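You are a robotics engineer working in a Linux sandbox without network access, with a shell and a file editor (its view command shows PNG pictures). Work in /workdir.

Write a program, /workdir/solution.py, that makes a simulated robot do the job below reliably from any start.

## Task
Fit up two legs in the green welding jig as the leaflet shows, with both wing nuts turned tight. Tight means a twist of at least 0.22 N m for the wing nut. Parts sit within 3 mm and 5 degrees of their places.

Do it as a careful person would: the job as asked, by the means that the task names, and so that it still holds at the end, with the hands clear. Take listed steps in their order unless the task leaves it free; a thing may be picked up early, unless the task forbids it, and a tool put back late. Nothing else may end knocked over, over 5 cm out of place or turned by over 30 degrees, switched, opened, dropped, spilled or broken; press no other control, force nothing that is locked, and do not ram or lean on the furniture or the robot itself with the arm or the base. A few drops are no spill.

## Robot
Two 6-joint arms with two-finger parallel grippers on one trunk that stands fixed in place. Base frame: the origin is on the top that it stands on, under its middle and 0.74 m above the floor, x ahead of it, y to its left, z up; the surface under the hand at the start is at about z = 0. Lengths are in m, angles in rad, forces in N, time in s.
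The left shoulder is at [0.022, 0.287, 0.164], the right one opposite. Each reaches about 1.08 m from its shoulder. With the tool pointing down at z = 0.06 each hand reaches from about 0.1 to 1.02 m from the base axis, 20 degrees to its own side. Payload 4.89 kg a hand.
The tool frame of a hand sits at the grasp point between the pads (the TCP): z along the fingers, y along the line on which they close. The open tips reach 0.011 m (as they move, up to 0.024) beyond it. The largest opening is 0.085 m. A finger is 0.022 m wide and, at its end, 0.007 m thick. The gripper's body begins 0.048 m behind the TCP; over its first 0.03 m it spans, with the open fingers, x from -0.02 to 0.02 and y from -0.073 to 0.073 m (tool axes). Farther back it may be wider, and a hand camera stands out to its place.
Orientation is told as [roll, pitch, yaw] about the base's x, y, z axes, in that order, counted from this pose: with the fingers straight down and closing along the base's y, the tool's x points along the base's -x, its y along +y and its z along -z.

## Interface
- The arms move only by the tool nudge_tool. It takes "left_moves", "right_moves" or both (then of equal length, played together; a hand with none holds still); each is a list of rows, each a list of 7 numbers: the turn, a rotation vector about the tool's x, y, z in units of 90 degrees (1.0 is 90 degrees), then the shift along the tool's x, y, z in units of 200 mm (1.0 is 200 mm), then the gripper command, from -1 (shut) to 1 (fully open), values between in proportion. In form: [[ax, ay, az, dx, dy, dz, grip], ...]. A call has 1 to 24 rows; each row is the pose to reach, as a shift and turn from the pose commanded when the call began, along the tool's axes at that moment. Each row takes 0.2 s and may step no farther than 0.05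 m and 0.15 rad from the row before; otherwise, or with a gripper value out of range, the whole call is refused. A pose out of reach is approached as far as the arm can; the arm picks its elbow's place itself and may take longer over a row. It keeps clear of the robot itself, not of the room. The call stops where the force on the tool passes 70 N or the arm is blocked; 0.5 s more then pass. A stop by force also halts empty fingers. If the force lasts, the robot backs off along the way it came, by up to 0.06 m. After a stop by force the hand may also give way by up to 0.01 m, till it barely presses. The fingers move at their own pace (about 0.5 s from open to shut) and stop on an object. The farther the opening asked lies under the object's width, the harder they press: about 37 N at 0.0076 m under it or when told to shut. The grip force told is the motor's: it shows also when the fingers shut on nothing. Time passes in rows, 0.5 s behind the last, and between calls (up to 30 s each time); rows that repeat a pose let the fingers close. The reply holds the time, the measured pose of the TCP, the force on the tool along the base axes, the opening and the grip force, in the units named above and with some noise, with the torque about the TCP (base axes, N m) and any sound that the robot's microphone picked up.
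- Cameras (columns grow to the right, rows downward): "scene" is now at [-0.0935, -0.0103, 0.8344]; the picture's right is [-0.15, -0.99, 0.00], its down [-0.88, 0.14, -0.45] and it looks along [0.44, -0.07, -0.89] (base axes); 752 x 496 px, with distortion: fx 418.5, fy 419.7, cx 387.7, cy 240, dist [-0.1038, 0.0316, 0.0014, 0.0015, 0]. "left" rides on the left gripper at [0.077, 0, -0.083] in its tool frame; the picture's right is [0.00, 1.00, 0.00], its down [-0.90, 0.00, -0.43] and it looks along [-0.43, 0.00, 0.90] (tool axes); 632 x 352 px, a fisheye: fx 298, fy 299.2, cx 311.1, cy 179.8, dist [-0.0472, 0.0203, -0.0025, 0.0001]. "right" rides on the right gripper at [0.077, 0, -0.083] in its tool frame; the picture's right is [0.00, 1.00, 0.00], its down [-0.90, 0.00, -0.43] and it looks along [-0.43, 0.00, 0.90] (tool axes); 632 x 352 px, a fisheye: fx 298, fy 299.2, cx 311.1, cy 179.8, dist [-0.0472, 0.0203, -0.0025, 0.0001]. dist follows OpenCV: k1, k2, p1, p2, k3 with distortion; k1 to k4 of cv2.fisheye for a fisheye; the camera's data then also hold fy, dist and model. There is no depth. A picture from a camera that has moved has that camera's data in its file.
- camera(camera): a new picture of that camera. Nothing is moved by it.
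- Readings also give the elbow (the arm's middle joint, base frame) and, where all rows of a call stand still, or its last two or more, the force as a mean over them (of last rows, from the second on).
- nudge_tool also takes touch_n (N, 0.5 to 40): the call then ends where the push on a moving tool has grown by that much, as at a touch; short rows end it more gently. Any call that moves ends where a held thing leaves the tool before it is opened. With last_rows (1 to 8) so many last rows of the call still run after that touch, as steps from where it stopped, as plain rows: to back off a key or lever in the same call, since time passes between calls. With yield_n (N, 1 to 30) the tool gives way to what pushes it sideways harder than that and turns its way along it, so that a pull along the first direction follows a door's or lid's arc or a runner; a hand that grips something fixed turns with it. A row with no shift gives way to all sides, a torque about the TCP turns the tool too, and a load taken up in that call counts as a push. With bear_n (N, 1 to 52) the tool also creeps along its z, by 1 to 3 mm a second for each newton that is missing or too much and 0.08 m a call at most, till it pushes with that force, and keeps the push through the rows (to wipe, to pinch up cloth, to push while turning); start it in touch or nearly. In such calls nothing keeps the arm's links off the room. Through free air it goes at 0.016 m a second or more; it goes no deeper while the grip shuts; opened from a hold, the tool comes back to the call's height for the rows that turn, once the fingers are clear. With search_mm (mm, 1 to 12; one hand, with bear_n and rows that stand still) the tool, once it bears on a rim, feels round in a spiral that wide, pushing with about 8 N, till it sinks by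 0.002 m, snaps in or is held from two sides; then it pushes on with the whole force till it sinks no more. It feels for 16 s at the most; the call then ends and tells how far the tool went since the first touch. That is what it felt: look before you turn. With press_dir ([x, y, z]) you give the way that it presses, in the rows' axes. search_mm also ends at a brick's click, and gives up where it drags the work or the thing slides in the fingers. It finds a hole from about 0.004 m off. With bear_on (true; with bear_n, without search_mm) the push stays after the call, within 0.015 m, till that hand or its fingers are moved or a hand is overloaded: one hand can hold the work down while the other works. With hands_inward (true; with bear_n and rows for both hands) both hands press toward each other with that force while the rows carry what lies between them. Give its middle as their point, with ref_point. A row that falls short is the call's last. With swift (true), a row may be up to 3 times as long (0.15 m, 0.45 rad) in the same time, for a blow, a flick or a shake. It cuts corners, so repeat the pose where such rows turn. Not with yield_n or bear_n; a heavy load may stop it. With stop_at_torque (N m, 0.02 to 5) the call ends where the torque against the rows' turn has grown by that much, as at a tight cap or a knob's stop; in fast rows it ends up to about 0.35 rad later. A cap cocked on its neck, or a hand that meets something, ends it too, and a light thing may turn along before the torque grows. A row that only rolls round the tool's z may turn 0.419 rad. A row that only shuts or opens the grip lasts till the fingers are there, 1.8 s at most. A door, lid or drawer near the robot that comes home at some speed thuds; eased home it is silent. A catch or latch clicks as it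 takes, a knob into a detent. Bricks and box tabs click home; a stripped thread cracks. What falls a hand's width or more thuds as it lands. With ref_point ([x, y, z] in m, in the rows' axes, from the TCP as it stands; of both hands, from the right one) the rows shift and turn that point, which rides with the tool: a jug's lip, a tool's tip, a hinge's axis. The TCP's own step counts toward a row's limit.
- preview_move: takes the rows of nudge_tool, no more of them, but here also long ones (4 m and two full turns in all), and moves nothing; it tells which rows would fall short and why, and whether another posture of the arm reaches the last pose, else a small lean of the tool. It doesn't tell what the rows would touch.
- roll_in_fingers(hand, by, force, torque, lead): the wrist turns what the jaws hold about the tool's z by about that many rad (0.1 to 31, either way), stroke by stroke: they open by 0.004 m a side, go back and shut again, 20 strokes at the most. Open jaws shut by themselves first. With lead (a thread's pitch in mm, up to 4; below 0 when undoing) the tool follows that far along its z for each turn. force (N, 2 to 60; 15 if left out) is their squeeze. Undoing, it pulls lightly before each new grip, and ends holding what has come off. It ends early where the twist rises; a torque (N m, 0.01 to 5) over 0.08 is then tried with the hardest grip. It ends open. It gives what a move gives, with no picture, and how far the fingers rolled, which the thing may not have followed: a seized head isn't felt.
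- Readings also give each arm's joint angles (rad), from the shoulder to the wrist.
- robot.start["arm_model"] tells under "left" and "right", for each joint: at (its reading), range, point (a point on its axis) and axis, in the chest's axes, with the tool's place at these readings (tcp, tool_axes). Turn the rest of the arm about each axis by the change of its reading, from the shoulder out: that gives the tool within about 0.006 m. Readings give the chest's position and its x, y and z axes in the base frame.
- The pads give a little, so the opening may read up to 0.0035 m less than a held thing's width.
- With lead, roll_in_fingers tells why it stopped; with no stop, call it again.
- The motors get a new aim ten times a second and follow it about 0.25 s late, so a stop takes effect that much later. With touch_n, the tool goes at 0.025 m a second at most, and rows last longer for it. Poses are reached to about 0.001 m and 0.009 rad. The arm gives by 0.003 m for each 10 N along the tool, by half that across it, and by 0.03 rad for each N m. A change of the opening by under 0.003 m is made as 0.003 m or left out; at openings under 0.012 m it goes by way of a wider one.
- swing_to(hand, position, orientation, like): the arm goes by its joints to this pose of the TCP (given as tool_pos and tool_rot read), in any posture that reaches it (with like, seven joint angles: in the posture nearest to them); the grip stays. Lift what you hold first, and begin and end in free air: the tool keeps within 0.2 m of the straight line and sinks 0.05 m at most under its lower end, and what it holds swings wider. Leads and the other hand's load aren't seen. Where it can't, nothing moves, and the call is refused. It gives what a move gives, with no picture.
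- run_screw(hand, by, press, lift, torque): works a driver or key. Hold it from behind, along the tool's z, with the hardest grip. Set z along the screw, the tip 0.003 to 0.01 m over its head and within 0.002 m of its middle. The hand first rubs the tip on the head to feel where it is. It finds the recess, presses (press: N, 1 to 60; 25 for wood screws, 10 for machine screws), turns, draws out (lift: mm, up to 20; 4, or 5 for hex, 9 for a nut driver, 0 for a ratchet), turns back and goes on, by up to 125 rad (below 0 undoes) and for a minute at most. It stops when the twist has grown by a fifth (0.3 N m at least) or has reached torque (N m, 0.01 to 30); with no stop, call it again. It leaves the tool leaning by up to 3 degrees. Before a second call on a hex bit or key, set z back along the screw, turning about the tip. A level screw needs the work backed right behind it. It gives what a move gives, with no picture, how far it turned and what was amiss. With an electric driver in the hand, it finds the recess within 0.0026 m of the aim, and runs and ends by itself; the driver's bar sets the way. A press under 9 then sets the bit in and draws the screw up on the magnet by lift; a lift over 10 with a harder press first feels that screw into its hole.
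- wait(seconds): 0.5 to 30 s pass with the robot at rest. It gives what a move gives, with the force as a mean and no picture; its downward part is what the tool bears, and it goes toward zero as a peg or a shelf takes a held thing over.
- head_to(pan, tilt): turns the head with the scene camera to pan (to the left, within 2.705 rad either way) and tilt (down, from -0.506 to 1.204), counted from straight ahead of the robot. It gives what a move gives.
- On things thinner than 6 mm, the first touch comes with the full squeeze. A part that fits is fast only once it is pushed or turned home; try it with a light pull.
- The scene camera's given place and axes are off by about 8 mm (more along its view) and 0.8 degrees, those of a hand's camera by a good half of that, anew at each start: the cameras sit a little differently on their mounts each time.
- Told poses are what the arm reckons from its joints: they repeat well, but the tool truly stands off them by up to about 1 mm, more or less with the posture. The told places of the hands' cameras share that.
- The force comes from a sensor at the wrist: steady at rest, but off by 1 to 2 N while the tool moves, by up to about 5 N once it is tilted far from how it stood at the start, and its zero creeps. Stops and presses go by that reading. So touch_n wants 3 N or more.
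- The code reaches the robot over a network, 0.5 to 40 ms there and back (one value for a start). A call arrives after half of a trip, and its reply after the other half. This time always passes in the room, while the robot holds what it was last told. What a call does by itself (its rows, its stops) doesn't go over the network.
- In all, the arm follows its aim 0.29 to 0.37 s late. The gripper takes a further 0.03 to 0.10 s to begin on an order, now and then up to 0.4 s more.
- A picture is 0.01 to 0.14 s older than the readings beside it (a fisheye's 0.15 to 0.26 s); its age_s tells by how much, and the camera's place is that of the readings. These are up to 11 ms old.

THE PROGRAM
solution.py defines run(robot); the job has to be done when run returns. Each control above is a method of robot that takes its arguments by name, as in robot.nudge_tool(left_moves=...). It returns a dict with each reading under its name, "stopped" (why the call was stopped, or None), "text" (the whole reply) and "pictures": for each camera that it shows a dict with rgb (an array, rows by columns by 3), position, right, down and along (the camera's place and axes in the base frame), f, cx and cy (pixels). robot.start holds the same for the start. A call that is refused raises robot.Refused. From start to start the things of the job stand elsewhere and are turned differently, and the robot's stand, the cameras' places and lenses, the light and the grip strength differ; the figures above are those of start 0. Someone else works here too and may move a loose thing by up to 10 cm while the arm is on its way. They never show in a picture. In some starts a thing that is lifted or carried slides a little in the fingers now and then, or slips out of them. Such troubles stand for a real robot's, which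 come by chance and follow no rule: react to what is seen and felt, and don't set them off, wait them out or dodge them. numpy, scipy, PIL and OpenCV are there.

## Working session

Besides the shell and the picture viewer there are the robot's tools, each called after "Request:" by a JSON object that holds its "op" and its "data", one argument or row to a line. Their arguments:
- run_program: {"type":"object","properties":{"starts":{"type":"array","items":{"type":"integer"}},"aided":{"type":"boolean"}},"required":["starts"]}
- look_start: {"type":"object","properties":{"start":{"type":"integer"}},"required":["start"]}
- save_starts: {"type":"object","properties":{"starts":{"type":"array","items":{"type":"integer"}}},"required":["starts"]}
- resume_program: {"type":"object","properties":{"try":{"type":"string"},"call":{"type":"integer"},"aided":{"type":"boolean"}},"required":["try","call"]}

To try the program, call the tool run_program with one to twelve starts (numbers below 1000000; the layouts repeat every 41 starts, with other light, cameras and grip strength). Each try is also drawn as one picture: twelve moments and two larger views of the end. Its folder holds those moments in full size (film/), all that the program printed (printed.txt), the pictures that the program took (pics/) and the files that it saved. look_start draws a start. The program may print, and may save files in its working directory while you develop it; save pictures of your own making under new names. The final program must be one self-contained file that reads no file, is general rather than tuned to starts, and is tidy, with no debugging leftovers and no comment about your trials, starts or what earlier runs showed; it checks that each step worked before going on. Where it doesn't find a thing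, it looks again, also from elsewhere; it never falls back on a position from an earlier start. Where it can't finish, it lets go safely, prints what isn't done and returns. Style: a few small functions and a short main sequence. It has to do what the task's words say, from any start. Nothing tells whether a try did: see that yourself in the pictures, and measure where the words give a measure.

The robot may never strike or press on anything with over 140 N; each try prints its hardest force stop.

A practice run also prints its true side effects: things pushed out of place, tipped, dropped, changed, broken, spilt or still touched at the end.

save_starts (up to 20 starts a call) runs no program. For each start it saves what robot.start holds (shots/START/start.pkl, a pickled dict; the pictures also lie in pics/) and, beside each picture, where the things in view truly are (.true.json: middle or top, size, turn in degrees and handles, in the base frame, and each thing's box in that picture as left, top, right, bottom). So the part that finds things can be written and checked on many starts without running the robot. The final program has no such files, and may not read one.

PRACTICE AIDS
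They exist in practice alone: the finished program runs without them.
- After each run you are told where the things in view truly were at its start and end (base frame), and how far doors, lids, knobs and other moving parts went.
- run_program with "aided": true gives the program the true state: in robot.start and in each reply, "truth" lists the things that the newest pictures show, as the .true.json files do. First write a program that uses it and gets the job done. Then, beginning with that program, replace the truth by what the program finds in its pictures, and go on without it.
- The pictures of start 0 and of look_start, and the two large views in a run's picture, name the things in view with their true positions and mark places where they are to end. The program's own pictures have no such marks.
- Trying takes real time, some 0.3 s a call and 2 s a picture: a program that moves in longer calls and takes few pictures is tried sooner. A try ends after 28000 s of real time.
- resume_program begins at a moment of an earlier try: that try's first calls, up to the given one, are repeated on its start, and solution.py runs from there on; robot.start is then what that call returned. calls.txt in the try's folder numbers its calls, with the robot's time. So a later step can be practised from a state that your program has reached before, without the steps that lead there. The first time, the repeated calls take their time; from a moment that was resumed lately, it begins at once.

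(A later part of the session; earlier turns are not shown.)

```bash
cd /workdir; sed -n 1,430p solution.py
```

```text
"""Fit up two legs in the welding jig: plates, short bars, bridges, wing nuts, long bars.

The hand cameras find the jig and the parts by laying outlines on the edges in their pictures. For each part, a grasp
is chosen that has room both at the part and in the jig; where there is none, the part makes a stop on the table.
It is lowered in by feel and then looked at. What has slipped or been moved is searched for and taken again.
"""
import contextlib
import functools
import itertools
from dataclasses import dataclass, replace

import cv2
import numpy as np
from numpy import pi
from numpy.linalg import inv, norm
from scipy.ndimage import map_coordinates
from scipy.optimize import least_squares
from scipy.spatial.distance import cdist
from scipy.spatial.transform import Rotation

MM = 0.001


class Trouble(Exception):
    """A step did not work out."""


# ---------------------------------------------------------------- poses (4 x 4 matrices)

def pose(x=0.0, y=0.0, z=0.0, rx=0.0, ry=0.0, rz=0.0):
    """A shift, and a turn given as a rotation vector."""
    T = np.eye(4)
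    T[:3, :3], T[:3, 3] = Rotation.from_rotvec([rx, ry, rz]).as_matrix(), (x, y, z)
    return T


def vector(T):
    """The six numbers that pose() would make T from."""
    return np.r_[T[:3, 3], Rotation.from_matrix(T[:3, :3]).as_rotvec()]


def apply(T, points):
    return np.asarray(points) @ T[:3, :3].T + T[:3, 3]


def heading(T):
    """Which way the frame's y axis points, as a turn about the vertical."""
    return np.arctan2(-T[0, 1], T[1, 1])


def apart(A, B):
    return norm(A[:2, 3] - B[:2, 3])


def raised(T, height):
    return pose(z=height) @ T


DOWN = pose(ry=pi)


# ---------------------------------------------------------------- pictures

GREY, GREEN, RED, WARM, ANY = range(5)
ANY_MIX = np.array([1, 0.4, 0.5], np.float32)


class View:
    """A picture with its camera. `error` is how the camera truly sits on its mount; `balls` hide what is behind."""

    def __init__(self, picture, error=np.eye(4), balls=np.zeros((0, 4))):
        self.told = pose(*picture["position"])
        axes = np.transpose([picture["right"], picture["down"], picture["along"]])
        self.told[:3, :3] = Rotation.from_matrix(axes).as_matrix()
        self.pose, self.lens = self.told @ error, picture
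        r, g, b = cv2.split(cv2.GaussianBlur(picture["rgb"].astype(np.float32), (0, 0), 0.7))
        light = cv2.GaussianBlur((r + g + b) / 3, (0, 0), 20) + 20
        self.layers = np.array([(r + g + b) / 3, 2 * g - r - b, r - g, r - b]) / light
        self.clear = np.ones(r.shape, np.uint8)
        if picture["model"] == "fisheye":
            self.clear = cv2.circle(self.clear * 0, (round(picture["cx"]), round(picture["cy"])), 305, 1, -1)
        centres = apply(inv(self.pose), balls[:, :3])
        for spot, size in zip(self.pixels(centres), picture["f"] * balls[:, 3] / norm(centres, axis=1)):
            cv2.circle(self.clear, (round(spot[0]), round(spot[1])), round(size) + 3, 0, -1)
        self.clear[:3] = self.clear[-3:] = self.clear[:, :3] = self.clear[:, -3:] = 0

    def pixels(self, points):
        """Columns and rows of points that are given in the camera's frame."""
        x, y, z = np.moveaxis(points, -1, 0)
        k = self.lens["dist"]
        if self.lens["model"] == "fisheye":
            r = np.hypot(x, y) + 1e-9
            angle = np.minimum(np.arctan2(r, z), 1.4)
            scale = angle * np.polyval([*k[3::-1], 1], angle ** 2) / r
            u, v = x * scale, y * scale
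        else:
            x, y = x / z, y / z
            r2 = x * x + y * y
            scale = np.polyval([k[4], k[1], k[0], 1], r2)
            u = x * scale + 2 * k[2] * x * y + k[3] * (r2 + 2 * x * x)
            v = y * scale + 2 * k[3] * x * y + k[2] * (r2 + 2 * y * y)
        return np.stack([u * self.lens["f"] + self.lens["cx"], v * self.lens["fy"] + self.lens["cy"]], -1)

    def shows(self, pixels):
        column, row = np.moveaxis(np.clip(pixels, 0, np.array(self.clear.shape[::-1]) - 1).astype(int), -1, 0)
        return self.clear[row, column] > 0

    def colours(self, points):
        """The layers at those of the points that are in sight."""
        spots = self.pixels(apply(inv(self.pose), points))
        column, row = spots[self.shows(spots)].round().astype(int).T
        return self.layers[:, row, column]

    def slopes(self, layer, xs, ys, height):
        """The edges of a layer as seen from above, for things at this height, and how well each spot is seen."""
        x, y = np.meshgrid(xs, ys, indexing="ij")
        points = apply(inv(self.pose), np.stack([x, y, np.full_like(x, height)], -1))
        pixels = self.pixels(points).astype(np.float32)
        flats = [cv2.remap(image, pixels, None, cv2.INTER_LINEAR)
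                 for image in (self.layers[:3] * ANY_MIX[:, None, None] if layer == ANY else self.layers[[layer]])]
        slope = np.array([cv2.Sobel(flat, -1, 0, 1) + 1j * cv2.Sobel(flat, -1, 1, 0) for flat in flats]) / 8
        slope = (slope ** 2).sum(0) if layer == ANY else slope[0]
        steep = (self.pose[2, 3] - height) / norm(points, axis=-1)
        return (slope / (abs(slope) + (0.001 if layer == ANY else 0.03)),
                cv2.erode(self.shows(pixels).astype(np.uint8), None) * steep ** 6)


def outline(corners, layer, facing=0, spacing=3.0, sign=1, closed=True):
    """Edge points along a flat polygon (mm), as rows: point, way along, way out, layer, sign, facing.

    The layer is higher inside the polygon (lower with sign -1); with ANY, all changes of colour count.
    With facing -1 a point counts only from a camera on the inner side of its edge.
    """
    corners, rows = np.array(corners, float), []
    normal = np.cross(corners, np.roll(corners, -1, 0)).sum(0)
    for a, b in list(zip(corners, np.roll(corners, -1, 0)))[:None if closed else -1]:
        along, count = (b - a) / norm(b - a), max(1, round(norm(b - a) / spacing) - 1)
        out = np.cross(along, normal / norm(normal))
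        rows += [[*(a + (b - a) * (k + 1) / (count + 1)) * MM, *along, *out, layer, sign, facing] for k in range(count)]
    return np.array(rows)


def rectangle(x0, x1, y0, y1, z):
    return [(x0, y0, z), (x1, y0, z), (x1, y1, z), (x0, y1, z)]


def circle(radius, z, count):
    return [(radius * np.cos(a), radius * np.sin(a), z) for a in np.arange(count) * 2 * pi / count]


def moved(T, edges):
    return np.c_[apply(T, edges[:, :3]), edges[:, 3:6] @ T[:3, :3].T, edges[:, 6:9] @ T[:3, :3].T, edges[:, 9:]]


def nearby_edges(view, edges, reach):
    """For model edges in the camera's frame: where the picture's edges lie, their normals and strengths."""
    points = edges[:, :3]
    at = view.pixels(points)
    along = view.pixels(points + edges[:, 3:6] * 1e-4) - at
    along /= norm(along, axis=1, keepdims=True) + 1e-12
    out = along[:, ::-1] * (1, -1)
    out *= np.sign(((view.pixels(points + edges[:, 6:9] * 1e-4) - at) * out).sum(1))[:, None]
    steps = np.arange(-reach - 1, reach + 1.1, 0.25)
    spots = at[:, None, None] + along[:, None, None] * [[[-1]], [[0]], [[1]]] + out[:, None, None] * steps[:, None]
    profiles = np.array([map_coordinates(layer, [spots[..., 1], spots[..., 0]], order=1).mean(1)
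                         for layer in view.layers])
    drops = profiles[..., :-6] - profiles[..., 6:]
    drops = np.array([*drops * edges[:, 10:11], norm(drops[:3] * ANY_MIX[:, None, None], axis=0)])
    drop = drops[edges[:, 9].astype(int), np.arange(len(edges))]
    best = (drop * (1 - 0.5 * (steps[3:-3] / (reach + 1)) ** 2)).argmax(1)
    strength = drop[np.arange(len(edges)), best] * (best > 0) * (best < drop.shape[1] - 1)
    counts = view.shows(at) & (edges[:, 11] * (points * edges[:, 6:9]).sum(1) <= 0)
    return counts, at + out * steps[best + 3, None], out, np.clip(strength / 0.08 - 0.3, 0, 1) * counts


def fit_edges(views, edges, place, spread, reaches=(6, 3, 2)):
    """Find the numbers n, each within about `spread` of 0, for which place(n, view) lays a model
    on the pictures' edges. Returns them with the share of the model that the pictures bear out."""
    def misses(n, found):
        return [((view.pixels(apply(place(n * spread, view), edges[:, :3])) - at) * out).sum(1) * weight
                for view, (_, at, out, weight) in zip(views, found)]

    def cost(n, found):
        miss = np.concatenate(misses(n, found))
        return np.r_[miss / (1 + (miss / (0.2 * reach)) ** 2) ** 0.4, n]

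    n = np.zeros(len(spread))
    for reach in reaches:
        found = [nearby_edges(view, moved(place(n * spread, view), edges), reach) for view in views]
        n = least_squares(cost, n, args=(found,), max_nfev=12).x
    good = sum((f[3] * (abs(miss) < f[3])).sum() for f, miss in zip(found, misses(n, found)))
    return n * spread, good / max(sum(f[0].sum() for f in found), len(edges) / 3)


def refine(views, edges, T, spread, reaches=(6, 3, 2)):
    """Adjust the pose T of a model to the pictures, by about `spread` along and about its own axes."""
    n, support = fit_edges(views, edges, lambda n, v: inv(v.pose) @ T @ pose(*n), np.array(spread), reaches)
    return T @ pose(*n), support


class Overhead:
    """What several pictures show of an area (x0, x1, y0, y1), as seen from above."""

    def __init__(self, views, area, cell):
        self.views, self.area, self.cell, self.known = views, area, cell, {}

    def slopes(self, layer, height, margin):
        """The slopes that the pictures agree on, over the area and `margin` cells round it."""
        if (layer, height, margin) not in self.known:
            xs, ys = (np.arange(a - margin * self.cell, b + margin * self.cell, self.cell)
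                      for a, b in (self.area[:2], self.area[2:]))
            seen = [view.slopes(layer, xs, ys, height) for view in self.views]
            mean = sum(slope * weight for slope, weight in seen) / (sum(weight for _, weight in seen) + 0.005)
            self.known[layer, height, margin] = np.array([mean.real, mean.imag], np.float32)
        return self.known[layer, height, margin]

    def detect(self, edges, turns):
        """The best matches of a model that is shifted and turned over the area: [(score, pose)]."""
        margin = int(np.hypot(edges[:, 0], edges[:, 1]).max() / self.cell) // 20 * 20 + 21
        slopes = [self.slopes(int(edge[9]), round(edge[2], 3), margin) for edge in edges]
        rows, columns = np.array(slopes[0].shape[1:]) - 2 * margin
        best, angles = np.zeros((2, rows, columns), np.float32)
        for turn in turns:
            turned, score = moved(pose(rz=turn), edges), np.zeros_like(best)
            out = np.exp(1j * np.arctan2(turned[:, 7], turned[:, 6]))
            weights = np.where(edges[:, 9] == ANY, out ** 2, -out * edges[:, 10]) / len(edges)
            corners = margin + np.round(turned[:, :2] / self.cell).astype(int)
            for (i, j), slope, weight in zip(corners, slopes, weights):
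                cv2.scaleAdd(slope[0, i:i + rows, j:j + columns], weight.real, score, score)
                cv2.scaleAdd(slope[1, i:i + rows, j:j + columns], weight.imag, score, score)
            angles[score > best], best = turn, np.maximum(score, best)
        peaks = np.argwhere((best == cv2.dilate(best, np.ones((11, 11)))) & (best > 0.2))
        return [(best[i, j], pose(self.area[0] + i * self.cell, self.area[2] + j * self.cell, rz=angles[i, j]))
                for i, j in sorted(peaks, key=lambda peak: -best[tuple(peak)])[:6]]


# ---------------------------------------------------------------- the arms

JOINT_LOW = np.array([-2.96, -1.65, 0.05, -1.15, 0.3, -3.06])
JOINT_HIGH = np.array([2.96, 1.95, 2.8, 4.76, 2.85, 3.06])
MAX_GAP = 0.0853
EMPTY = np.zeros((0, 4))


def finger_reach(gap):
    """How far the finger tips stand beyond the TCP at this opening."""
    return np.sqrt(0.0575 ** 2 - (gap / 2 - 0.00565) ** 2) - 0.033


def rod(a, b, radius, count):
    """Balls (x, y, z, radius) in a row from a to b."""
    return np.c_[np.linspace(a, b, count), np.full(count, radius)]


def placed(T, balls):
    return np.hstack([apply(T, balls[:, :3]), balls[:, 3:]])


@functools.cache
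def hand_balls(gap):
    """The gripper with its camera, in the tool frame."""
    tip, balls = finger_reach(gap), []
    for side in (1, -1):
        for out, back, wide, radius in ((3.5, 3.5, 7.5, 3.5), (6.5, 13, 5, 6.5), (6.5, 26, 5, 6.5),
                                        (8, 46, 11, 8), (22, 50, 8, 9)):
            y, z = side * (gap / 2 + out * MM), tip - back * MM
            balls.append(rod((-wide * MM, y, z), (wide * MM, y, z), radius * MM, 3))
        balls.append(rod((0, side * (gap / 2 + 0.026), tip - 0.062), (0, side * 0.053, -0.07), 0.018, 2))
    balls += [rod((0, -0.02, -0.07), (0, 0.02, -0.07), 0.025, 2), rod((0, 0, -0.115), (0, 0, -0.2), 0.042, 3),
              rod((-0.042, 0, -0.098), (0.08, 0, -0.096), 0.025, 4)]
    return np.vstack(balls)


@functools.cache
def link_balls():
    """An arm's links. Each ball's middle is a mix of six vectors that posture() works out."""
    base, up, across, elbow, knuckle, wrist = np.eye(6)
    return np.vstack([rod(base - 0.14 * up, base + 0.06 * up, (0.084, 0.092, 0.092, 0.092), 4),
                      rod(base - 0.07 * across, base - 0.145 * across, 0.083, 3),
                      rod(base - 0.138 * across, elbow - 0.138 * across, 0.058, 8), rod(elbow, knuckle, 0.052, 8),
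                      rod(knuckle - 0.134 * across, wrist, 0.05, 2)])


def posture(side, T):
    """Joint angles and link balls of an arm (side 1 is left, -1 right) with its tool at T."""
    base, up, mirror = np.array([0.06, 0.42, 0.164]), np.array([0, 0, 1.0]), np.array([1, side, 1])
    x, y, z, tcp = T[:3].T * mirror
    wrist = tcp - 0.242 * z
    dx, dy, _ = wrist - base
    turn = np.arctan2(dy, dx) + np.arcsin(min(1, 0.134 / np.hypot(dx, dy)))
    ahead, across = np.array([np.cos(turn), np.sin(turn), 0]), np.array([-np.sin(turn), np.cos(turn), 0])
    nod = np.arctan2(-z @ ahead, -z @ up)
    neck = np.cos(nod) * ahead - np.sin(nod) * up
    knuckle = wrist - 0.1 * neck + 0.134 * across
    out, high = (knuckle - base) @ ahead, (knuckle - base) @ up
    bend = np.arccos(min(1, max(-1, (out ** 2 + high ** 2 - 0.425 ** 2 - 0.392 ** 2) / (2 * 0.425 * 0.392))))
    lean = np.arctan2(out, high) - np.arctan2(0.392 * np.sin(bend), 0.425 + 0.392 * np.cos(bend))
    joints = [-turn, lean, bend, lean + bend - nod, np.arccos(-z @ across), np.arctan2(-side * y @ neck, -x @ neck)]
    elbow = base + 0.425 * (np.sin(lean) * ahead + np.cos(lean) * up)
    middles = link_balls()[:, :6] @ [base, up, across, elbow, knuckle, wrist] * mirror
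    return np.array(joints), np.hstack([middles, link_balls()[:, 6:]])


class Arm:
    """One arm: its readings, and straight moves of its tool."""

    def __init__(self, robot, name):
        self.robot, self.name, self.side = robot, name, 1 if name == "left" else -1
        self.opening, self.lens_error, self.jig, self.load = MAX_GAP, np.eye(4), None, EMPTY
        self.park, self.away = pose(0.42, 0.47 * self.side, 0.37) @ DOWN, True
        self.fixtures, self.blocked = None, []
        self.read(robot.start)
        self.aim = self.tool

    def read(self, reply):
        self.tool = pose(*reply[self.name + "_tool_pos"])
        self.tool[:3, :3] = Rotation.from_euler("xyz", reply[self.name + "_tool_rot"]).as_matrix() @ DOWN[:3, :3]
        self.gap, self.torque = reply[self.name + "_finger_gap"], reply[self.name + "_wrist_torque"]
        self.stopped = reply["stopped"]

    def nudge(self, steps, **options):
        """Play shifts and turns that count from the present aim."""
        grip = float(np.clip(2 * self.opening / MAX_GAP - 1, -1, 1))
        rows = [[*(step[3:] / (pi / 2)), *(step[:3] / 0.2), grip] for step in np.array(steps, float)]
        try:
            self.read(self.robot.nudge_tool(**{self.name + "_moves": rows}, **options))
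        except self.robot.Refused as refusal:
            raise Trouble(f"a move was refused ({refusal})") from None
        self.aim = self.tool if self.stopped or "bear_n" in options else self.aim @ pose(*steps[-1])

    def follow(self, poses, **options):
        """Go through closely spaced poses; True if the last was reached."""
        while poses:
            steps = [vector(inv(self.aim) @ T) for T in poses[:24]]
            count = next((k for k, step in enumerate(steps) if norm(step[3:]) > 2.6), len(steps))
            self.nudge(steps[:count], **options)
            miss, poses = vector(inv(poses[count - 1]) @ self.tool), poses[count:]
            if self.stopped or norm(miss[:3]) > 4 * MM or norm(miss[3:]) > 0.04:
                self.aim = self.tool
                return False
            self.aim = self.aim @ pose(*miss * (0.3 if norm(miss[:3]) < 1.2 * MM else 0.8))
        return True

    def move(self, goal, step=0.03, spin=0.12, **options):
        return self.follow(between(self.aim, goal, step, spin), **options)

    def failures(self, T):
        """How often the way to this pose, or on down from it, was blocked."""
        steps = [vector(inv(T) @ other) for other in self.blocked]
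        return sum(norm(step[:3]) < 0.015 and norm(step[3:]) < 0.1 for step in steps)

    def stay(self, rows, **options):
        self.nudge(np.zeros((rows, 6)), **options)

    def grip(self, opening):
        self.opening = opening
        self.stay(2)

    def look(self):
        """A picture from the hand's camera once the arm is still, with the fingers left out."""
        self.read(self.robot.wait(seconds=0.5))
        fingers = hand_balls(self.gap)
        return View(self.robot.camera(camera=self.name)["pictures"][self.name], self.lens_error,
                    placed(self.tool, fingers[fingers[:, 2] > -0.075]))


def between(A, B, step=0.03, spin=0.12):
    """Poses along the straight line from A to B, without A."""
    way = vector(inv(A) @ B)
    count = int(max(norm(way[:3]) / step, norm(way[3:]) / spin)) + 1
    return [A @ pose(*way * k / count) for k in range(1, count + 1)]


def swing(side, A, B):
    """Poses from A to B that take the wrist round the arm's base and keep the last joint within its range."""
    def polar(T):
        x, y, _ = T[:3, 3] - 0.242 * T[:3, 2] - (0.06, 0.42 * side, 0)
        angle = np.arctan2(y, x)
        return np.array([np.hypot(x, y), angle, T[2, 3], posture(side, T)[0][5], *(pose(rz=-angle) @ T)[:3, 2]])

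    a, b, poses = polar(A), polar(B), []
    count = int(max(norm(vector(inv(A) @ B)[:3]) / 0.036, (abs(b - a)[[1, 3]].sum() + norm((b - a)[4:])) / 0.13)) + 1
    for radius, angle, z, roll, *way in np.linspace(a, b, count + 1)[1:-1]:
        lean = Rotation.align_vectors([way], [(0, 0, -1)])[0].as_rotvec()
        T = pose(0.06, 0.42 * side, rz=angle) @ pose(radius, 0, 0, *lean) @ DOWN @ pose(z=0.242)
        T[2, 3] = z
        poses.append(T @ pose(rz=side * (posture(side, T)[0][5] - roll)))
    return [*poses, B]


# ---------------------------------------------------------------- the jig and its parts (figures in mm)

def box(x0, x1, y0, y1, z0, z1, turn=np.eye(4)):
    """A box as the pose of its middle and its half sizes."""
    low, high = np.array([x0, y0, z0]) * MM, np.array([x1, y1, z1]) * MM
    return turn @ pose(*(low + high) / 2), (high - low) / 2


def block(length, width, height):
    return box(-length / 2, length / 2, -width / 2, width / 2, 0, height)


def face(length, width, z, layer, spacing):
    return outline(rectangle(-length / 2, length / 2, -width / 2, width / 2, z), layer, spacing=spacing)


def spot(x=0, y=0, z=0, degrees=0):
    return pose(x * MM, y * MM, z * MM, rz=np.radians(degrees))


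def jig_edges():
    """The green board, and on each side the copper pad and the floors of the two pockets."""
    edges = [outline(rectangle(-77.3, 77.3, -154.8, 154.8, 12), GREEN, -1, 8)]
    for s in (1, -1):
        edges += [outline(rectangle(-13.5, 24.5, 58 * s, 96 * s, 24), RED, -1, 4),
                  outline(rectangle(-46, -25.2, 31.8 * s, 48.4 * s, 24), RED, 0, 5),
                  outline(rectangle(34.4, 51.1, 107.6 * s, 128.4 * s, 24), RED, 0, 5)]
    return np.vstack(edges)


def jig_boxes():
    """The board, and on each side the post's holder, pockets, pad, stop, stud, ribs and corner bolts."""
    boxes = [block(155, 310, 12)]
    for s in (1, -1):
        boxes += [box(x0, x1, *sorted((y0 * s, y1 * s)), 0, top) for x0, x1, y0, y1, top in (
            (33, 58, 24, 50, 54), (-52, -25, 25, 55, 32), (28, 58, 107, 135, 32), (-14, 25, 58, 96, 24),
            (-29, -15, 97, 111, 30), (1, 10, 72, 82, 57), (22, 52, 30, 61, 29),
            (-68, -54, 131, 146, 18), (54, 68, 131, 146, 18))]
    return boxes
```

```bash
cd /workdir; sed -n 430,850p solution.py
```

```text
def wing_edges():
    """The two wings of a nut that lies on its side."""
    wing = [(8, 3), (16, 6), (20, 15), (18.6, 21.5), (15.5, 23.3), (12.5, 22), (7.5, 12)]
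    return np.vstack([outline([(-1.6, s * r, h) for r, h in wing], GREY, 0, 2, closed=False) for s in (1, -1)])


def nut_end_edges(z, root, tip):
    """The hub's end at height z, and the rims of the wings from root to tip (radius, height)."""
    hub = outline(circle(8.2, z, 20), GREY)
    wing = [(-1.9, *root), (1.9, *root), (1.9, *tip), (-1.9, *tip)]
    return np.vstack([hub[abs(hub[:, 0]) > 2.5 * MM], outline(circle(4.5, z, 10), GREY, sign=-1),
                      *(outline(np.multiply(wing, (1, s, 1)), GREY, spacing=2) for s in (1, -1))])


def bridge_side_edges():
    """A bridge that lies on its side."""
    half = [(60, 20), (60, 12), (28.5, 12), (28.5, 7), (24, 0), (16, 0), (16, 12)]
    return outline([(s * x, 11, z) for s in (1, -1) for x, z in half[::s]], RED, spacing=4)


def bridge_feet_edges():
    """A bridge that lies on its back."""
    foot, end = [(16, 11), (24, 11), (35, 0), (24, -11), (16, -11)], [(32, 11), (60, 11), (60, -11), (32, -11)]
    return np.vstack([*(outline([(s * x, y, 0) for x, y in foot], ANY) for s in (1, -1)),
                      *(outline([(s * x, y, 12) for x, y in end], RED, spacing=5, closed=False) for s in (1, -1)),
                      outline(circle(4.5, 12, 8), RED, sign=-1)])


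@dataclass(eq=False)
class Rest:
    """A way of lying: the pose over a spot on the table, the edges that then show, the equal turns in a full one,
    how unsure a sighting is along and about the thing's own axes, and the lean from which it then falls upright."""
    pose: np.ndarray
    edges: np.ndarray
    turns: int
    play: tuple = (0.002, 0.002, 0.0001, 0.001, 0.001, 0.15)
    lean: np.ndarray = None

    def perched(self, T=np.eye(4)):
        """The same side up, but raised and tipped by T, on a ground of any colour."""
        edges = self.edges.copy()
        edges[edges[:, 9] == GREY, 9] = ANY
        return Rest(T @ self.pose, edges, self.turns, (0.002, 0.002, 0.002, 0.05, 0.05, 0.05))


@dataclass(eq=False)
class Grip:
    """The point to pinch with y along the closing line, the width there, and how far the tips go beyond it;
    whether it serves in the jig, and how steep the closing line may end."""
    frame: np.ndarray
    width: float
    bite: float
    places: bool = True
    slope: float = 0.3


@dataclass(eq=False)
class Kind:
    """A thing's frame is at the middle of its underside as it stands in the jig. That is its first rest.
    The `askew` rests need something to lean on, or luck."""
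    name: str
    count: int
    boxes: list
    rests: list
    grips: tuple = ()
    askew: tuple = ()


@dataclass(eq=False)
class Thing:
    """One thing, and how it is thought to lie."""
    kind: Kind
    rest: Rest
    pose: np.ndarray
    lost: bool = False
    tight: bool = False

    @property
    def top(self):
        return apply(self.pose, self.rest.edges[:, :3].mean(0))

    @property
    def perched(self):
        return self.rest not in self.kind.rests

    @property
    def side(self):
        """The rest on the table that has the same side up."""
        return max(self.kind.rests, key=lambda rest: rest.pose[2, :3] @ self.pose[2, :3])


UPRIGHT, FLAT = np.eye(4), spot(-60, z=8) @ pose(ry=pi / 2)
JIG = Kind("jig", 1, jig_boxes(), [Rest(UPRIGHT, jig_edges(), 1)])
BENCH = Kind("wall and table edges, as seen from the jig", 1,
             [box(435, 600, -1500, 1500, 0, 1500), box(-600, -420, -900, 900, 0, 10),
              box(-420, 435, 630, 900, 0, 10), box(-420, 435, -900, -630, 0, 10)], [])
LEAFLET = Kind("leaflet", 1, [box(0, 60, -212, 212, 0, 300, pose(ry=0.47)), box(110, 200, -212, 212, 0, 220)],
               [Rest(UPRIGHT, outline([(50, 210, 98), (0, 210, 0), (0, -210, 0), (50, -210, 98)], GREY, 0, 16,
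                                      closed=False), 1)])
STAND = Kind("plate stand", 1, [block(150, 60, 8), block(110, 20, 23)], [])
BLOCK = Kind("post block", 1, [block(120, 56, 28)], [Rest(UPRIGHT, face(120, 56, 28, WARM, 6), 2)])
PLATE = Kind("fixing plate", 2, [block(56, 56, 3)],
             [Rest(spot(z=z), face(56, 56, 3, GREY, 5), 4) for z in (0, 18)],
             tuple(Grip(spot(z=1.5, degrees=turn), 56 * MM, bite * MM, bite == 8)
                   for bite in (8, 2) for turn in (0, 90)))
SHORT_BAR = Kind("short bar", 4, [block(77, 16, 16)], [Rest(UPRIGHT, face(77, 16, 16, GREY, 4), 2)],
                 (*(Grip(spot(x, z=8), 16 * MM, 3.5 * MM, x == 0) for x in (0, 22, -22)),
                  Grip(spot(z=8, degrees=90), 77 * MM, 5 * MM, False)),
                 (Rest(UPRIGHT, face(77, 21.5, 9, GREY, 4), 2),))
BRIDGE = Kind("clamp bridge", 2, [box(-60, 60, -11, 11, 12, 20), block(72, 22, 12)],
              [Rest(UPRIGHT, face(120, 22, 20, RED, 5), 2),
               Rest(spot(y=10, z=11) @ pose(rx=pi / 2), bridge_side_edges(), 1,
                    (0.002, 0.0001, 0.002, 0.001, 0.06, 0.001), spot(y=-11) @ pose(rx=0.54) @ spot(y=11)),
               Rest(spot(z=20) @ pose(rx=pi), bridge_feet_edges(), 2,
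                    lean=spot(60) @ pose(ry=1.26) @ spot(-60, z=-12))],
              (*(Grip(spot(x, z=16.5), 22 * MM, 4.5 * MM, x == 0) for x in (0, 22, -22, 42, -42)),
               *(Grip(spot(x, 9, 16) @ pose(rx=pi / 2), 8 * MM, 2.5 * MM, False, 0.9) for x in (0, 45, -45))))
NUT = Kind("wing nut", 2, [block(17, 17, 12), box(-3, 3, -20, 20, 3, 23.5)],
           [Rest(UPRIGHT, nut_end_edges(11, (12, 22), (19, 22)), 2),
            Rest(spot(-12, z=8.4) @ pose(ry=pi / 2), wing_edges(), 1, (0.0001, 0.002, 0.002, 0.08, 0.005, 0.2))],
           (Grip(spot(z=7, degrees=90), 16.8 * MM, 4 * MM),  # across the hub
            Grip(spot(4, z=15), 40 * MM, 3.2 * MM, False),  # over both wings
            Grip(spot(-6.9, z=5.6) @ pose(rx=pi / 2), 11.2 * MM, 1.6 * MM, False, 0.25),  # along the hub
            *(Grip(spot(0, 16.6 * s, 19.3) @ pose(rx=-0.44 * s), 10 * MM, 5 * MM, False, 0.25)  # across one wing
              for s in (1, -1))),
           (Rest(spot(z=21) @ pose(rx=pi), nut_end_edges(0, (10, 4), (18, 11)), 2),
            Rest(spot(-12, z=8.4) @ pose(ry=pi / 2 + 0.33), wing_edges(), 1)))
LONG_BAR = Kind("long bar", 2, [block(16, 16, 120)],
                [Rest(UPRIGHT, face(15, 15, 120, ANY, 2), 4),
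                 Rest(FLAT, moved(inv(FLAT), face(120, 16, 16, GREY, 4)), 2,
                      (0.0001, 0.002, 0.002, 0.03, 0.001, 0.001)),
                 Rest(spot(z=5), face(15, 15, 120, ANY, 2), 4)],
                (*(Grip(spot(z=97, degrees=turn), 16 * MM, 11 * MM) for turn in (0, 90)),
                 *(Grip(spot(z=z), 16 * MM, 4 * MM, False) for z in (60, 14, 106))),
                (Rest(FLAT, moved(inv(FLAT), face(120, 21.5, 9, GREY, 4)), 2),))

# The leaflet's steps, with each part's place in the jig's frame.
STEPS = [*((PLATE, spot(5.5, 77 * s, 24)) for s in (1, -1)),
         *((SHORT_BAR, place) for s in (1, -1) for place in (spot(-6.7, 40 * s, 24), spot(42.5, 89.2 * s, 24, 90))),
         *((BRIDGE, spot(5.5, 77 * s, 27.7, 45 * s)) for s in (1, -1)),
         *((NUT, spot(5.5, 77 * s, 47.7)) for s in (1, -1)),
         *((LONG_BAR, spot(42.5, 40 * s, 24)) for s in (1, -1))]


# ---------------------------------------------------------------- what is where, and ways through it

MAST = np.vstack([rod((0, 0, 0.02), (0.04, 0, 0.07), 0.058, 2), rod((0, 0, 0.1), (-0.15, 0, 0.75), 0.035, 14)])
OVERVIEWS = [(0.42, 0.3, 0.33, 0), (0.36, 0.3, 0.3, -2.2), (0.3, 0.05, 0.3, -1.57), (0.3, 0, 0.3, 0),
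             (0.36, 0.2, 0.3, 1.57), (0.33, 0.15, 0.3, 2.2)]
JIG_VIEWS = [(0, 0.03, 0.18, 1.57), (0, 0, 0.12, 0), (0, -0.03, 0.18, -1.57)]
TABLE, MIDDLE = (0, 0.62, -0.68, 0.68), (0.15, 0.5, -0.3, 0.3)


def ball_gap(a, b):
    return (cdist(a[:, :3], b[:, :3]) - a[:, 3:] - b[:, 3]).min()


class Room:
    """The things on the table as obstacles: all their boxes, or the first so many of each."""

    def __init__(self, things, count=None):
        boxes = [(inv(thing.pose @ T), half) for thing in things for T, half in thing.kind.boxes[:count]]
        self.frames = np.reshape([frame for frame, _ in boxes], (-1, 4, 4))
        self.halves = np.reshape([half for _, half in boxes], (-1, 3))

    def gap(self, balls):
        local = balls[:, :3] @ self.frames[:, :3, :3].transpose(0, 2, 1) + self.frames[:, None, :3, 3]
        return (norm(np.maximum(abs(local) - self.halves[:, None], 0), axis=2) - balls[:, 3]).min(initial=1)


def clearance(arm, T, gap, room, load=EMPTY, margin=0.0, slack=0.1):
    """The room to spare round an arm with its tool at T, beyond the least that it needs; below 0 it doesn't fit."""
    joints, links = posture(arm.side, T)
    if (joints < JOINT_LOW + slack).any() or (joints > JOINT_HIGH - slack).any():
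        return -1
    hand = hand_balls(round(gap, 3))
    hand = placed(T, np.vstack([hand + np.outer(np.clip(-hand[:, 2] * 0.06, 0.0015, 0.006), (0, 0, 0, 1)), load]))
    moving = np.vstack([hand, links[7:] + (0, 0, 0, 0.012)])
    bulky = moving[moving[:, 3] > 0.015]
    padded = np.maximum(np.vstack([hand, links[-2:]]), (-np.inf, -np.inf, -np.inf, 0.015))
    from_robot = min(ball_gap(moving, arm.fixtures), ball_gap(padded, links[:15]))
    return min(room.gap(moving) - margin, (bulky[:, 2] - bulky[:, 3]).min(), 0.4 * from_robot)


class Cell:
    """The robot and what it knows of the table. Its `doubt` grows with each mishap and makes it vary its choices."""

    def __init__(self, robot):
        self.robot, self.things, self.fitted = robot, [], []
        self.held, self.doubt, self.dice = None, 0.0, np.random.default_rng(0)
        self.arms = [Arm(robot, "left"), Arm(robot, "right")]
        for arm, other in itertools.permutations(self.arms):
            arm.fixtures = np.vstack([MAST, posture(other.side, other.park)[1], placed(other.park, hand_balls(0))])

    def room(self, but=None):
        return Room([thing for thing in self.things + self.fitted if thing is not but and not thing.lost])

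    def clashes(self, thing):
        """Whether a thing is thought to be where another one is."""
        middle = np.r_[(thing.pose @ thing.kind.boxes[0][0])[:3, 3], MM]
        holders = [other for other in self.things if other.kind in (STAND, BLOCK) and thing.kind is not PLATE]
        return Room(self.fitted + holders).gap(middle[None]) < 0 or any(
            other.kind is thing.kind and other is not thing and not other.lost and norm(thing.top - other.top) < 0.013
            for other in self.things + self.fitted)

    def route(self, arm, A, B, load=EMPTY, but=None):
        """Up, over and down from A to B, no higher than is needed; None if there is no clear way."""
        def clear(poses, margin):
            return all(clearance(arm, T, arm.opening, room, load, margin, 0) > 0 for T in poses)

        def climb(T, height):
            ways = ((0, 0, 1), T[:3, 2] / T[2, 2], (0.6, 0, 1), (2, 0, 1))
            tops = (pose(*np.multiply(way, max(height - T[2, 3], 0))) @ T for way in ways)
            return next((top for top in tops if clear([top], 0.018) and clear(between(T, top), 0)), None)

        room, (low, high) = self.room(but), sorted((A[2, 3], B[2, 3]))
        for height in np.r_[np.arange(high, 0.45, 0.03), np.arange(high - 0.04, low - 0.04, -0.04)]:
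            up, down = climb(A, height), climb(B, height)
            if up is not None and down is not None and clear(over := swing(arm.side, up, down), 0.018):
                return [up, *over, B]
        return None

    def detour(self, arm, goal, but):
        """A route from where the arm is; if there is no direct one, then by a stop over the middle of the table."""
        way = self.route(arm, arm.aim, goal, arm.load, but)
        for x, y, z, turn in [] if way else self.dice.uniform((0.25, -0.3, 0.12, -2), (0.5, 0.3, 0.35, 2), (20, 4)):
            stop = pose(x, y, z, rz=turn) @ DOWN
            first = self.route(arm, arm.aim, stop, arm.load, but)
            if second := first and self.route(arm, stop, goal, arm.load, but):
                return first + second
        return way

    def travel(self, arm, goal, but=None):
        """Take an arm to a pose, with the other one parked; `but` is the thing that it carries."""
        for other in self.arms:
            if other is not arm and other.away and goal is not arm.park:
                self.travel(other, other.park)
        arm.away, way = True, self.detour(arm, goal, but)
        if not way and arm.move(raised(arm.aim, 0.05), step=0.01, touch_n=15):
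            way = self.detour(arm, goal, but)
        if not way or not arm.follow([T for A, B in zip([arm.aim, *way], way) for T in between(A, B, 0.045, 0.145)]):
            arm.blocked.append(goal)
            raise Trouble(arm.stopped or f"the {arm.name} arm did not get through")
        arm.away = goal is not arm.park

    def view_from(self, arm, goal):
        self.travel(arm, goal)
        return arm.look()

    def overviews(self, arm):
        """Pictures of this arm's half of the table; after mishaps, from somewhat other places."""
        arm.opening, views = 0, []
        for x, y, z, turn in OVERVIEWS:
            dx, dy = self.dice.uniform(-1, 1, 2) * min(self.doubt, 0.08)
            with contextlib.suppress(Trouble):
                views.append(self.view_from(arm, pose(x + dx, y * arm.side + dy, z, rz=turn * arm.side) @ DOWN))
        return views

    def calibrate(self, arm, views):
        """Find where the jig is by this arm's reckoning, and how its camera sits."""
        edges, turns = JIG.rests[0].edges, np.arange(-0.7, 0.71, 0.05)
        found = [match for view in views for match in Overhead([view], MIDDLE, 4 * MM).detect(edges[::2], turns)]
        if not found:
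            raise Trouble("the jig was not found")
        jig = max(found, key=lambda match: match[0])[1]
        views += [self.view_from(arm, jig @ pose(x, y * arm.side, z, rz=turn * arm.side) @ DOWN)
                  for x, y, z, turn in JIG_VIEWS]
        n, support = fit_edges(views, edges, lambda n, v: inv(v.told @ pose(*n[:6])) @ jig @ pose(n[6], n[7], rz=n[8]),
                               np.array([0.006] * 3 + [0.015] * 3 + [0.01, 0.01, 0.03]), (16, 8, 4, 2, 2))
        if support < 0.7:
            raise Trouble("the jig was not seen clearly")
        arm.lens_error, arm.jig = pose(*n[:6]), jig @ pose(n[6], n[7], rz=n[8])
        for view in views:
            view.pose = view.told @ arm.lens_error

    def survey(self, least=0.7):
        """Look over the whole table with both hands and note where the things are that are not accounted for."""
        views = []
        for arm in self.arms:
            mine = self.overviews(arm)
            if arm.jig is None:
                self.calibrate(arm, mine)
            views += mine
        self.things = [thing for thing in self.things if thing.kind not in (JIG, BENCH, LEAFLET, BLOCK)]
        self.things += [Thing(kind, None, self.arms[0].jig) for kind in (JIG, BENCH)]
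        x, y = self.arms[0].jig[:2, 3]
        self.note(views, LEAFLET, LEAFLET.rests, (x + 0.08, x + 0.35, y - 0.25, y + 0.25), 0.55)
        for kind in (BLOCK, PLATE, LONG_BAR, BRIDGE, SHORT_BAR, NUT):
            self.note(views, kind, kind.rests, TABLE, 0.55 if kind is BLOCK else least)
        plates = [thing.pose[:2, 3] for thing in self.things if thing.rest is PLATE.rests[1]]
        if len(plates) == 2 and not any(thing.kind is STAND for thing in self.things):
            x, y = plates[1] - plates[0]
            self.things.append(Thing(STAND, None, pose(*sum(plates) / 2, rz=np.arctan2(y, x))))

    def note(self, views, kind, rests, area, least, cell=2 * MM):
        """Add the missing things of a kind that the pictures show well enough in one of these rests."""
        missing = kind.count - sum(thing.kind is kind and not thing.lost for thing in self.things + self.fitted)
        found = find(views, kind, rests, area, cell) if missing else []
        for merit, thing in sorted(found, key=lambda item: -item[0] - self.doubt / 3 * self.dice.random()):
            x, y, _ = apply(inv(self.arms[0].jig), thing.top)
            under_jig = not thing.perched and abs(x) < 0.075 and abs(y) < 0.15
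            if missing and merit > least and not under_jig and not self.clashes(thing):
                self.things.append(thing)
                missing -= 1
        if not missing:
            self.things = [thing for thing in self.things if not (thing.kind is kind and thing.lost)]


def off_colour(views, thing):
    """The share of a part that looks red or green where it should be steel, or not red on a bridge."""
    middle, half = thing.kind.boxes[0]
    inside = apply(thing.pose @ middle, np.random.default_rng(0).uniform(-1, 1, (200, 3)) * (half - 1.5 * MM))
    grey, green, red, _ = np.hstack([view.colours(inside) for view in views])
    wrong = (green > 0.45 * grey) | ((red > 0.6 * grey) != (thing.kind is BRIDGE))
    return wrong.sum() / (len(wrong) + 1) if thing.kind.grips else 0


def find(views, kind, rests, area, cell):
    """What looks like a thing of this kind: [(merit, thing)]."""
    overhead, tried, found = Overhead(views, area, cell), [], []
    step = min(0.1, 0.0055 / kind.boxes[0][1].max())
    matches = [(score, rest, T) for rest in rests
               for score, T in overhead.detect(moved(rest.pose, rest.edges), np.arange(0, 2 * pi / rest.turns, step))]
    for score, rest, T in sorted(matches, key=lambda match: -match[0]):
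        if len(tried) < 30 and sum(apart(T, other) < 0.015 for other in tried) < 3:
            tried.append(T)
            T, support = refine(views, rest.edges, T @ rest.pose, rest.play)
            thing = Thing(kind, rest, T)
            found.append(((score + support) / 2 - max(off_colour(views, thing) - 0.15, 0) * 0.7, thing))
    return found


# ---------------------------------------------------------------- choosing a grasp

LEANS = [pose(rx=sideways) @ pose(ry=np.radians(tilt)) @ DOWN @ pose(rz=flip)
         for sideways, tilts in ((0, (0, 15, -15, 30, -30, 35, -35, 45, -45, 55, -55)),
                                 (0.29, (0, 30, -30)), (-0.29, (0, 30, -30))) for tilt in tilts for flip in (0, pi)]
ELBOW_ROOM = 0.012


@dataclass(eq=False)
class Move:
    """An arm takes a thing, with the tool at `hold` in the thing's frame, and lets it go at `goal`.
    The `result` is how it then lies on the table; there is none for a move into the jig."""
    cost: float
    arm: Arm
    thing: Thing
    grip: Grip
    lean: np.ndarray
    hold: np.ndarray
    goal: np.ndarray
    result: Thing = None


def opening(grip):
    return min(grip.width + ELBOW_ROOM, MAX_GAP)


def hover(T):
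    """The pose from which a grasp at T is approached."""
    return raised(T, 0.03) @ pose(z=-0.04)


def outer_balls(kind, hold):
    """Small balls all over a held thing, in the tool frame."""
    return np.vstack([placed(inv(hold) @ T, np.array(list(itertools.product(
        *(np.linspace(-h, h, int(h / 0.012) + 2) for h in half), [2 * MM])))) for T, half in kind.boxes])


def grasp(thing, grip, lean, goal):
    """The hold that bites deepest and keeps the finger tips off the table at both ends of a move; and its bite."""
    frame = thing.pose @ grip.frame
    slope = 0 if thing.kind is NUT else np.arcsin(frame[2, 1])
    tips = inv(thing.pose) @ pose(*frame[:3, 3], rz=heading(frame)) @ pose(rx=slope) @ lean
    shifts = np.outer(np.arange(0, 10.1, 0.5), (MM, -MM)).ravel()
    bites = np.full(len(shifts), grip.bite)
    for x, y, z, height in ((T @ tips)[2] for T in (thing.pose, goal)):
        corner = 0.011 * abs(x) + (grip.width / 2 + 0.007) * abs(y)
        bites = np.minimum(bites, (height - min(1.2 * MM, height / 7) + shifts * x - corner) / -z if z < -0.1 else -1)
    best = (np.minimum(bites, 0.011 - abs(shifts)) - abs(shifts) / 20).argmax()
    return tips @ pose(shifts[best], 0, bites[best] - finger_reach(grip.width)), bites[best]


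def strain(arm, T, gap, room):
    """What it costs to have the tool there: it grows with lean, reach and tightness; infinite if it doesn't fit."""
    spare, failed = clearance(arm, T, gap, room), arm.failures(hover(T))
    if spare < 0 or failed > 1 or T[2, 2] > -0.505 or clearance(arm, hover(T), gap, room) < 0:
        return np.inf
    return 1 + T[2, 2] + 0.7 * apart(T, pose(0.06, 0.42 * arm.side)) ** 3 + 1.5 * np.exp(-spare / 0.004) + failed


def pinches(cell, thing, room, leans):
    """Each (arm, grip, lean) that has room at the thing and a way out with it."""
    body = Room([thing], 1)
    for arm, grip, lean in itertools.product(cell.arms, thing.kind.grips, leans):
        if abs((thing.pose @ grip.frame)[2, 1]) < 0.5:
            hold, bite = grasp(thing, grip, lean, thing.pose)
            T = thing.pose @ hold
            if (bite > 0.8 * MM and body.gap(placed(T, hand_balls(opening(grip)))) > 0
                    and strain(arm, T, opening(grip), room) < np.inf
                    and cell.route(arm, hover(T), arm.park, outer_balls(thing.kind, hold), thing)):
                yield arm, grip, lean


def moves(cell, thing, goals, in_jig):
    """All ways of taking the thing to one of the goals, the easiest first."""
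    around, found = cell.room(thing), []
    there = Room([other for other in cell.things if other is not thing and other.kind is not JIG]) if in_jig else around
    for arm, grip, lean in pinches(cell, thing, around, LEANS[:2] if in_jig else LEANS):
        for extra, goal in goals if grip.places or not in_jig else []:
            hold, bite = grasp(thing, grip, lean, goal)
            start, end = thing.pose @ hold, goal @ hold
            if bite < 0.8 * MM or abs(end[2, 1]) > grip.slope or end[2, 2] > (-0.995 if in_jig else -0.505):
                continue
            cost = extra + strain(arm, start, opening(grip), around) + strain(arm, end, opening(grip), there)
            if cost < np.inf and not (in_jig and thing.kind is NUT and not can_turn(arm, end, there)):
                cost += 0.1 * thing.kind.grips.index(grip) + np.exp(-bite / MM) + 4 * abs(lean[2, 1])
                found.append(Move(cost, arm, thing, grip, lean, hold, goal))
    return sorted(found, key=lambda move: move.cost + cell.doubt * cell.dice.random())
```

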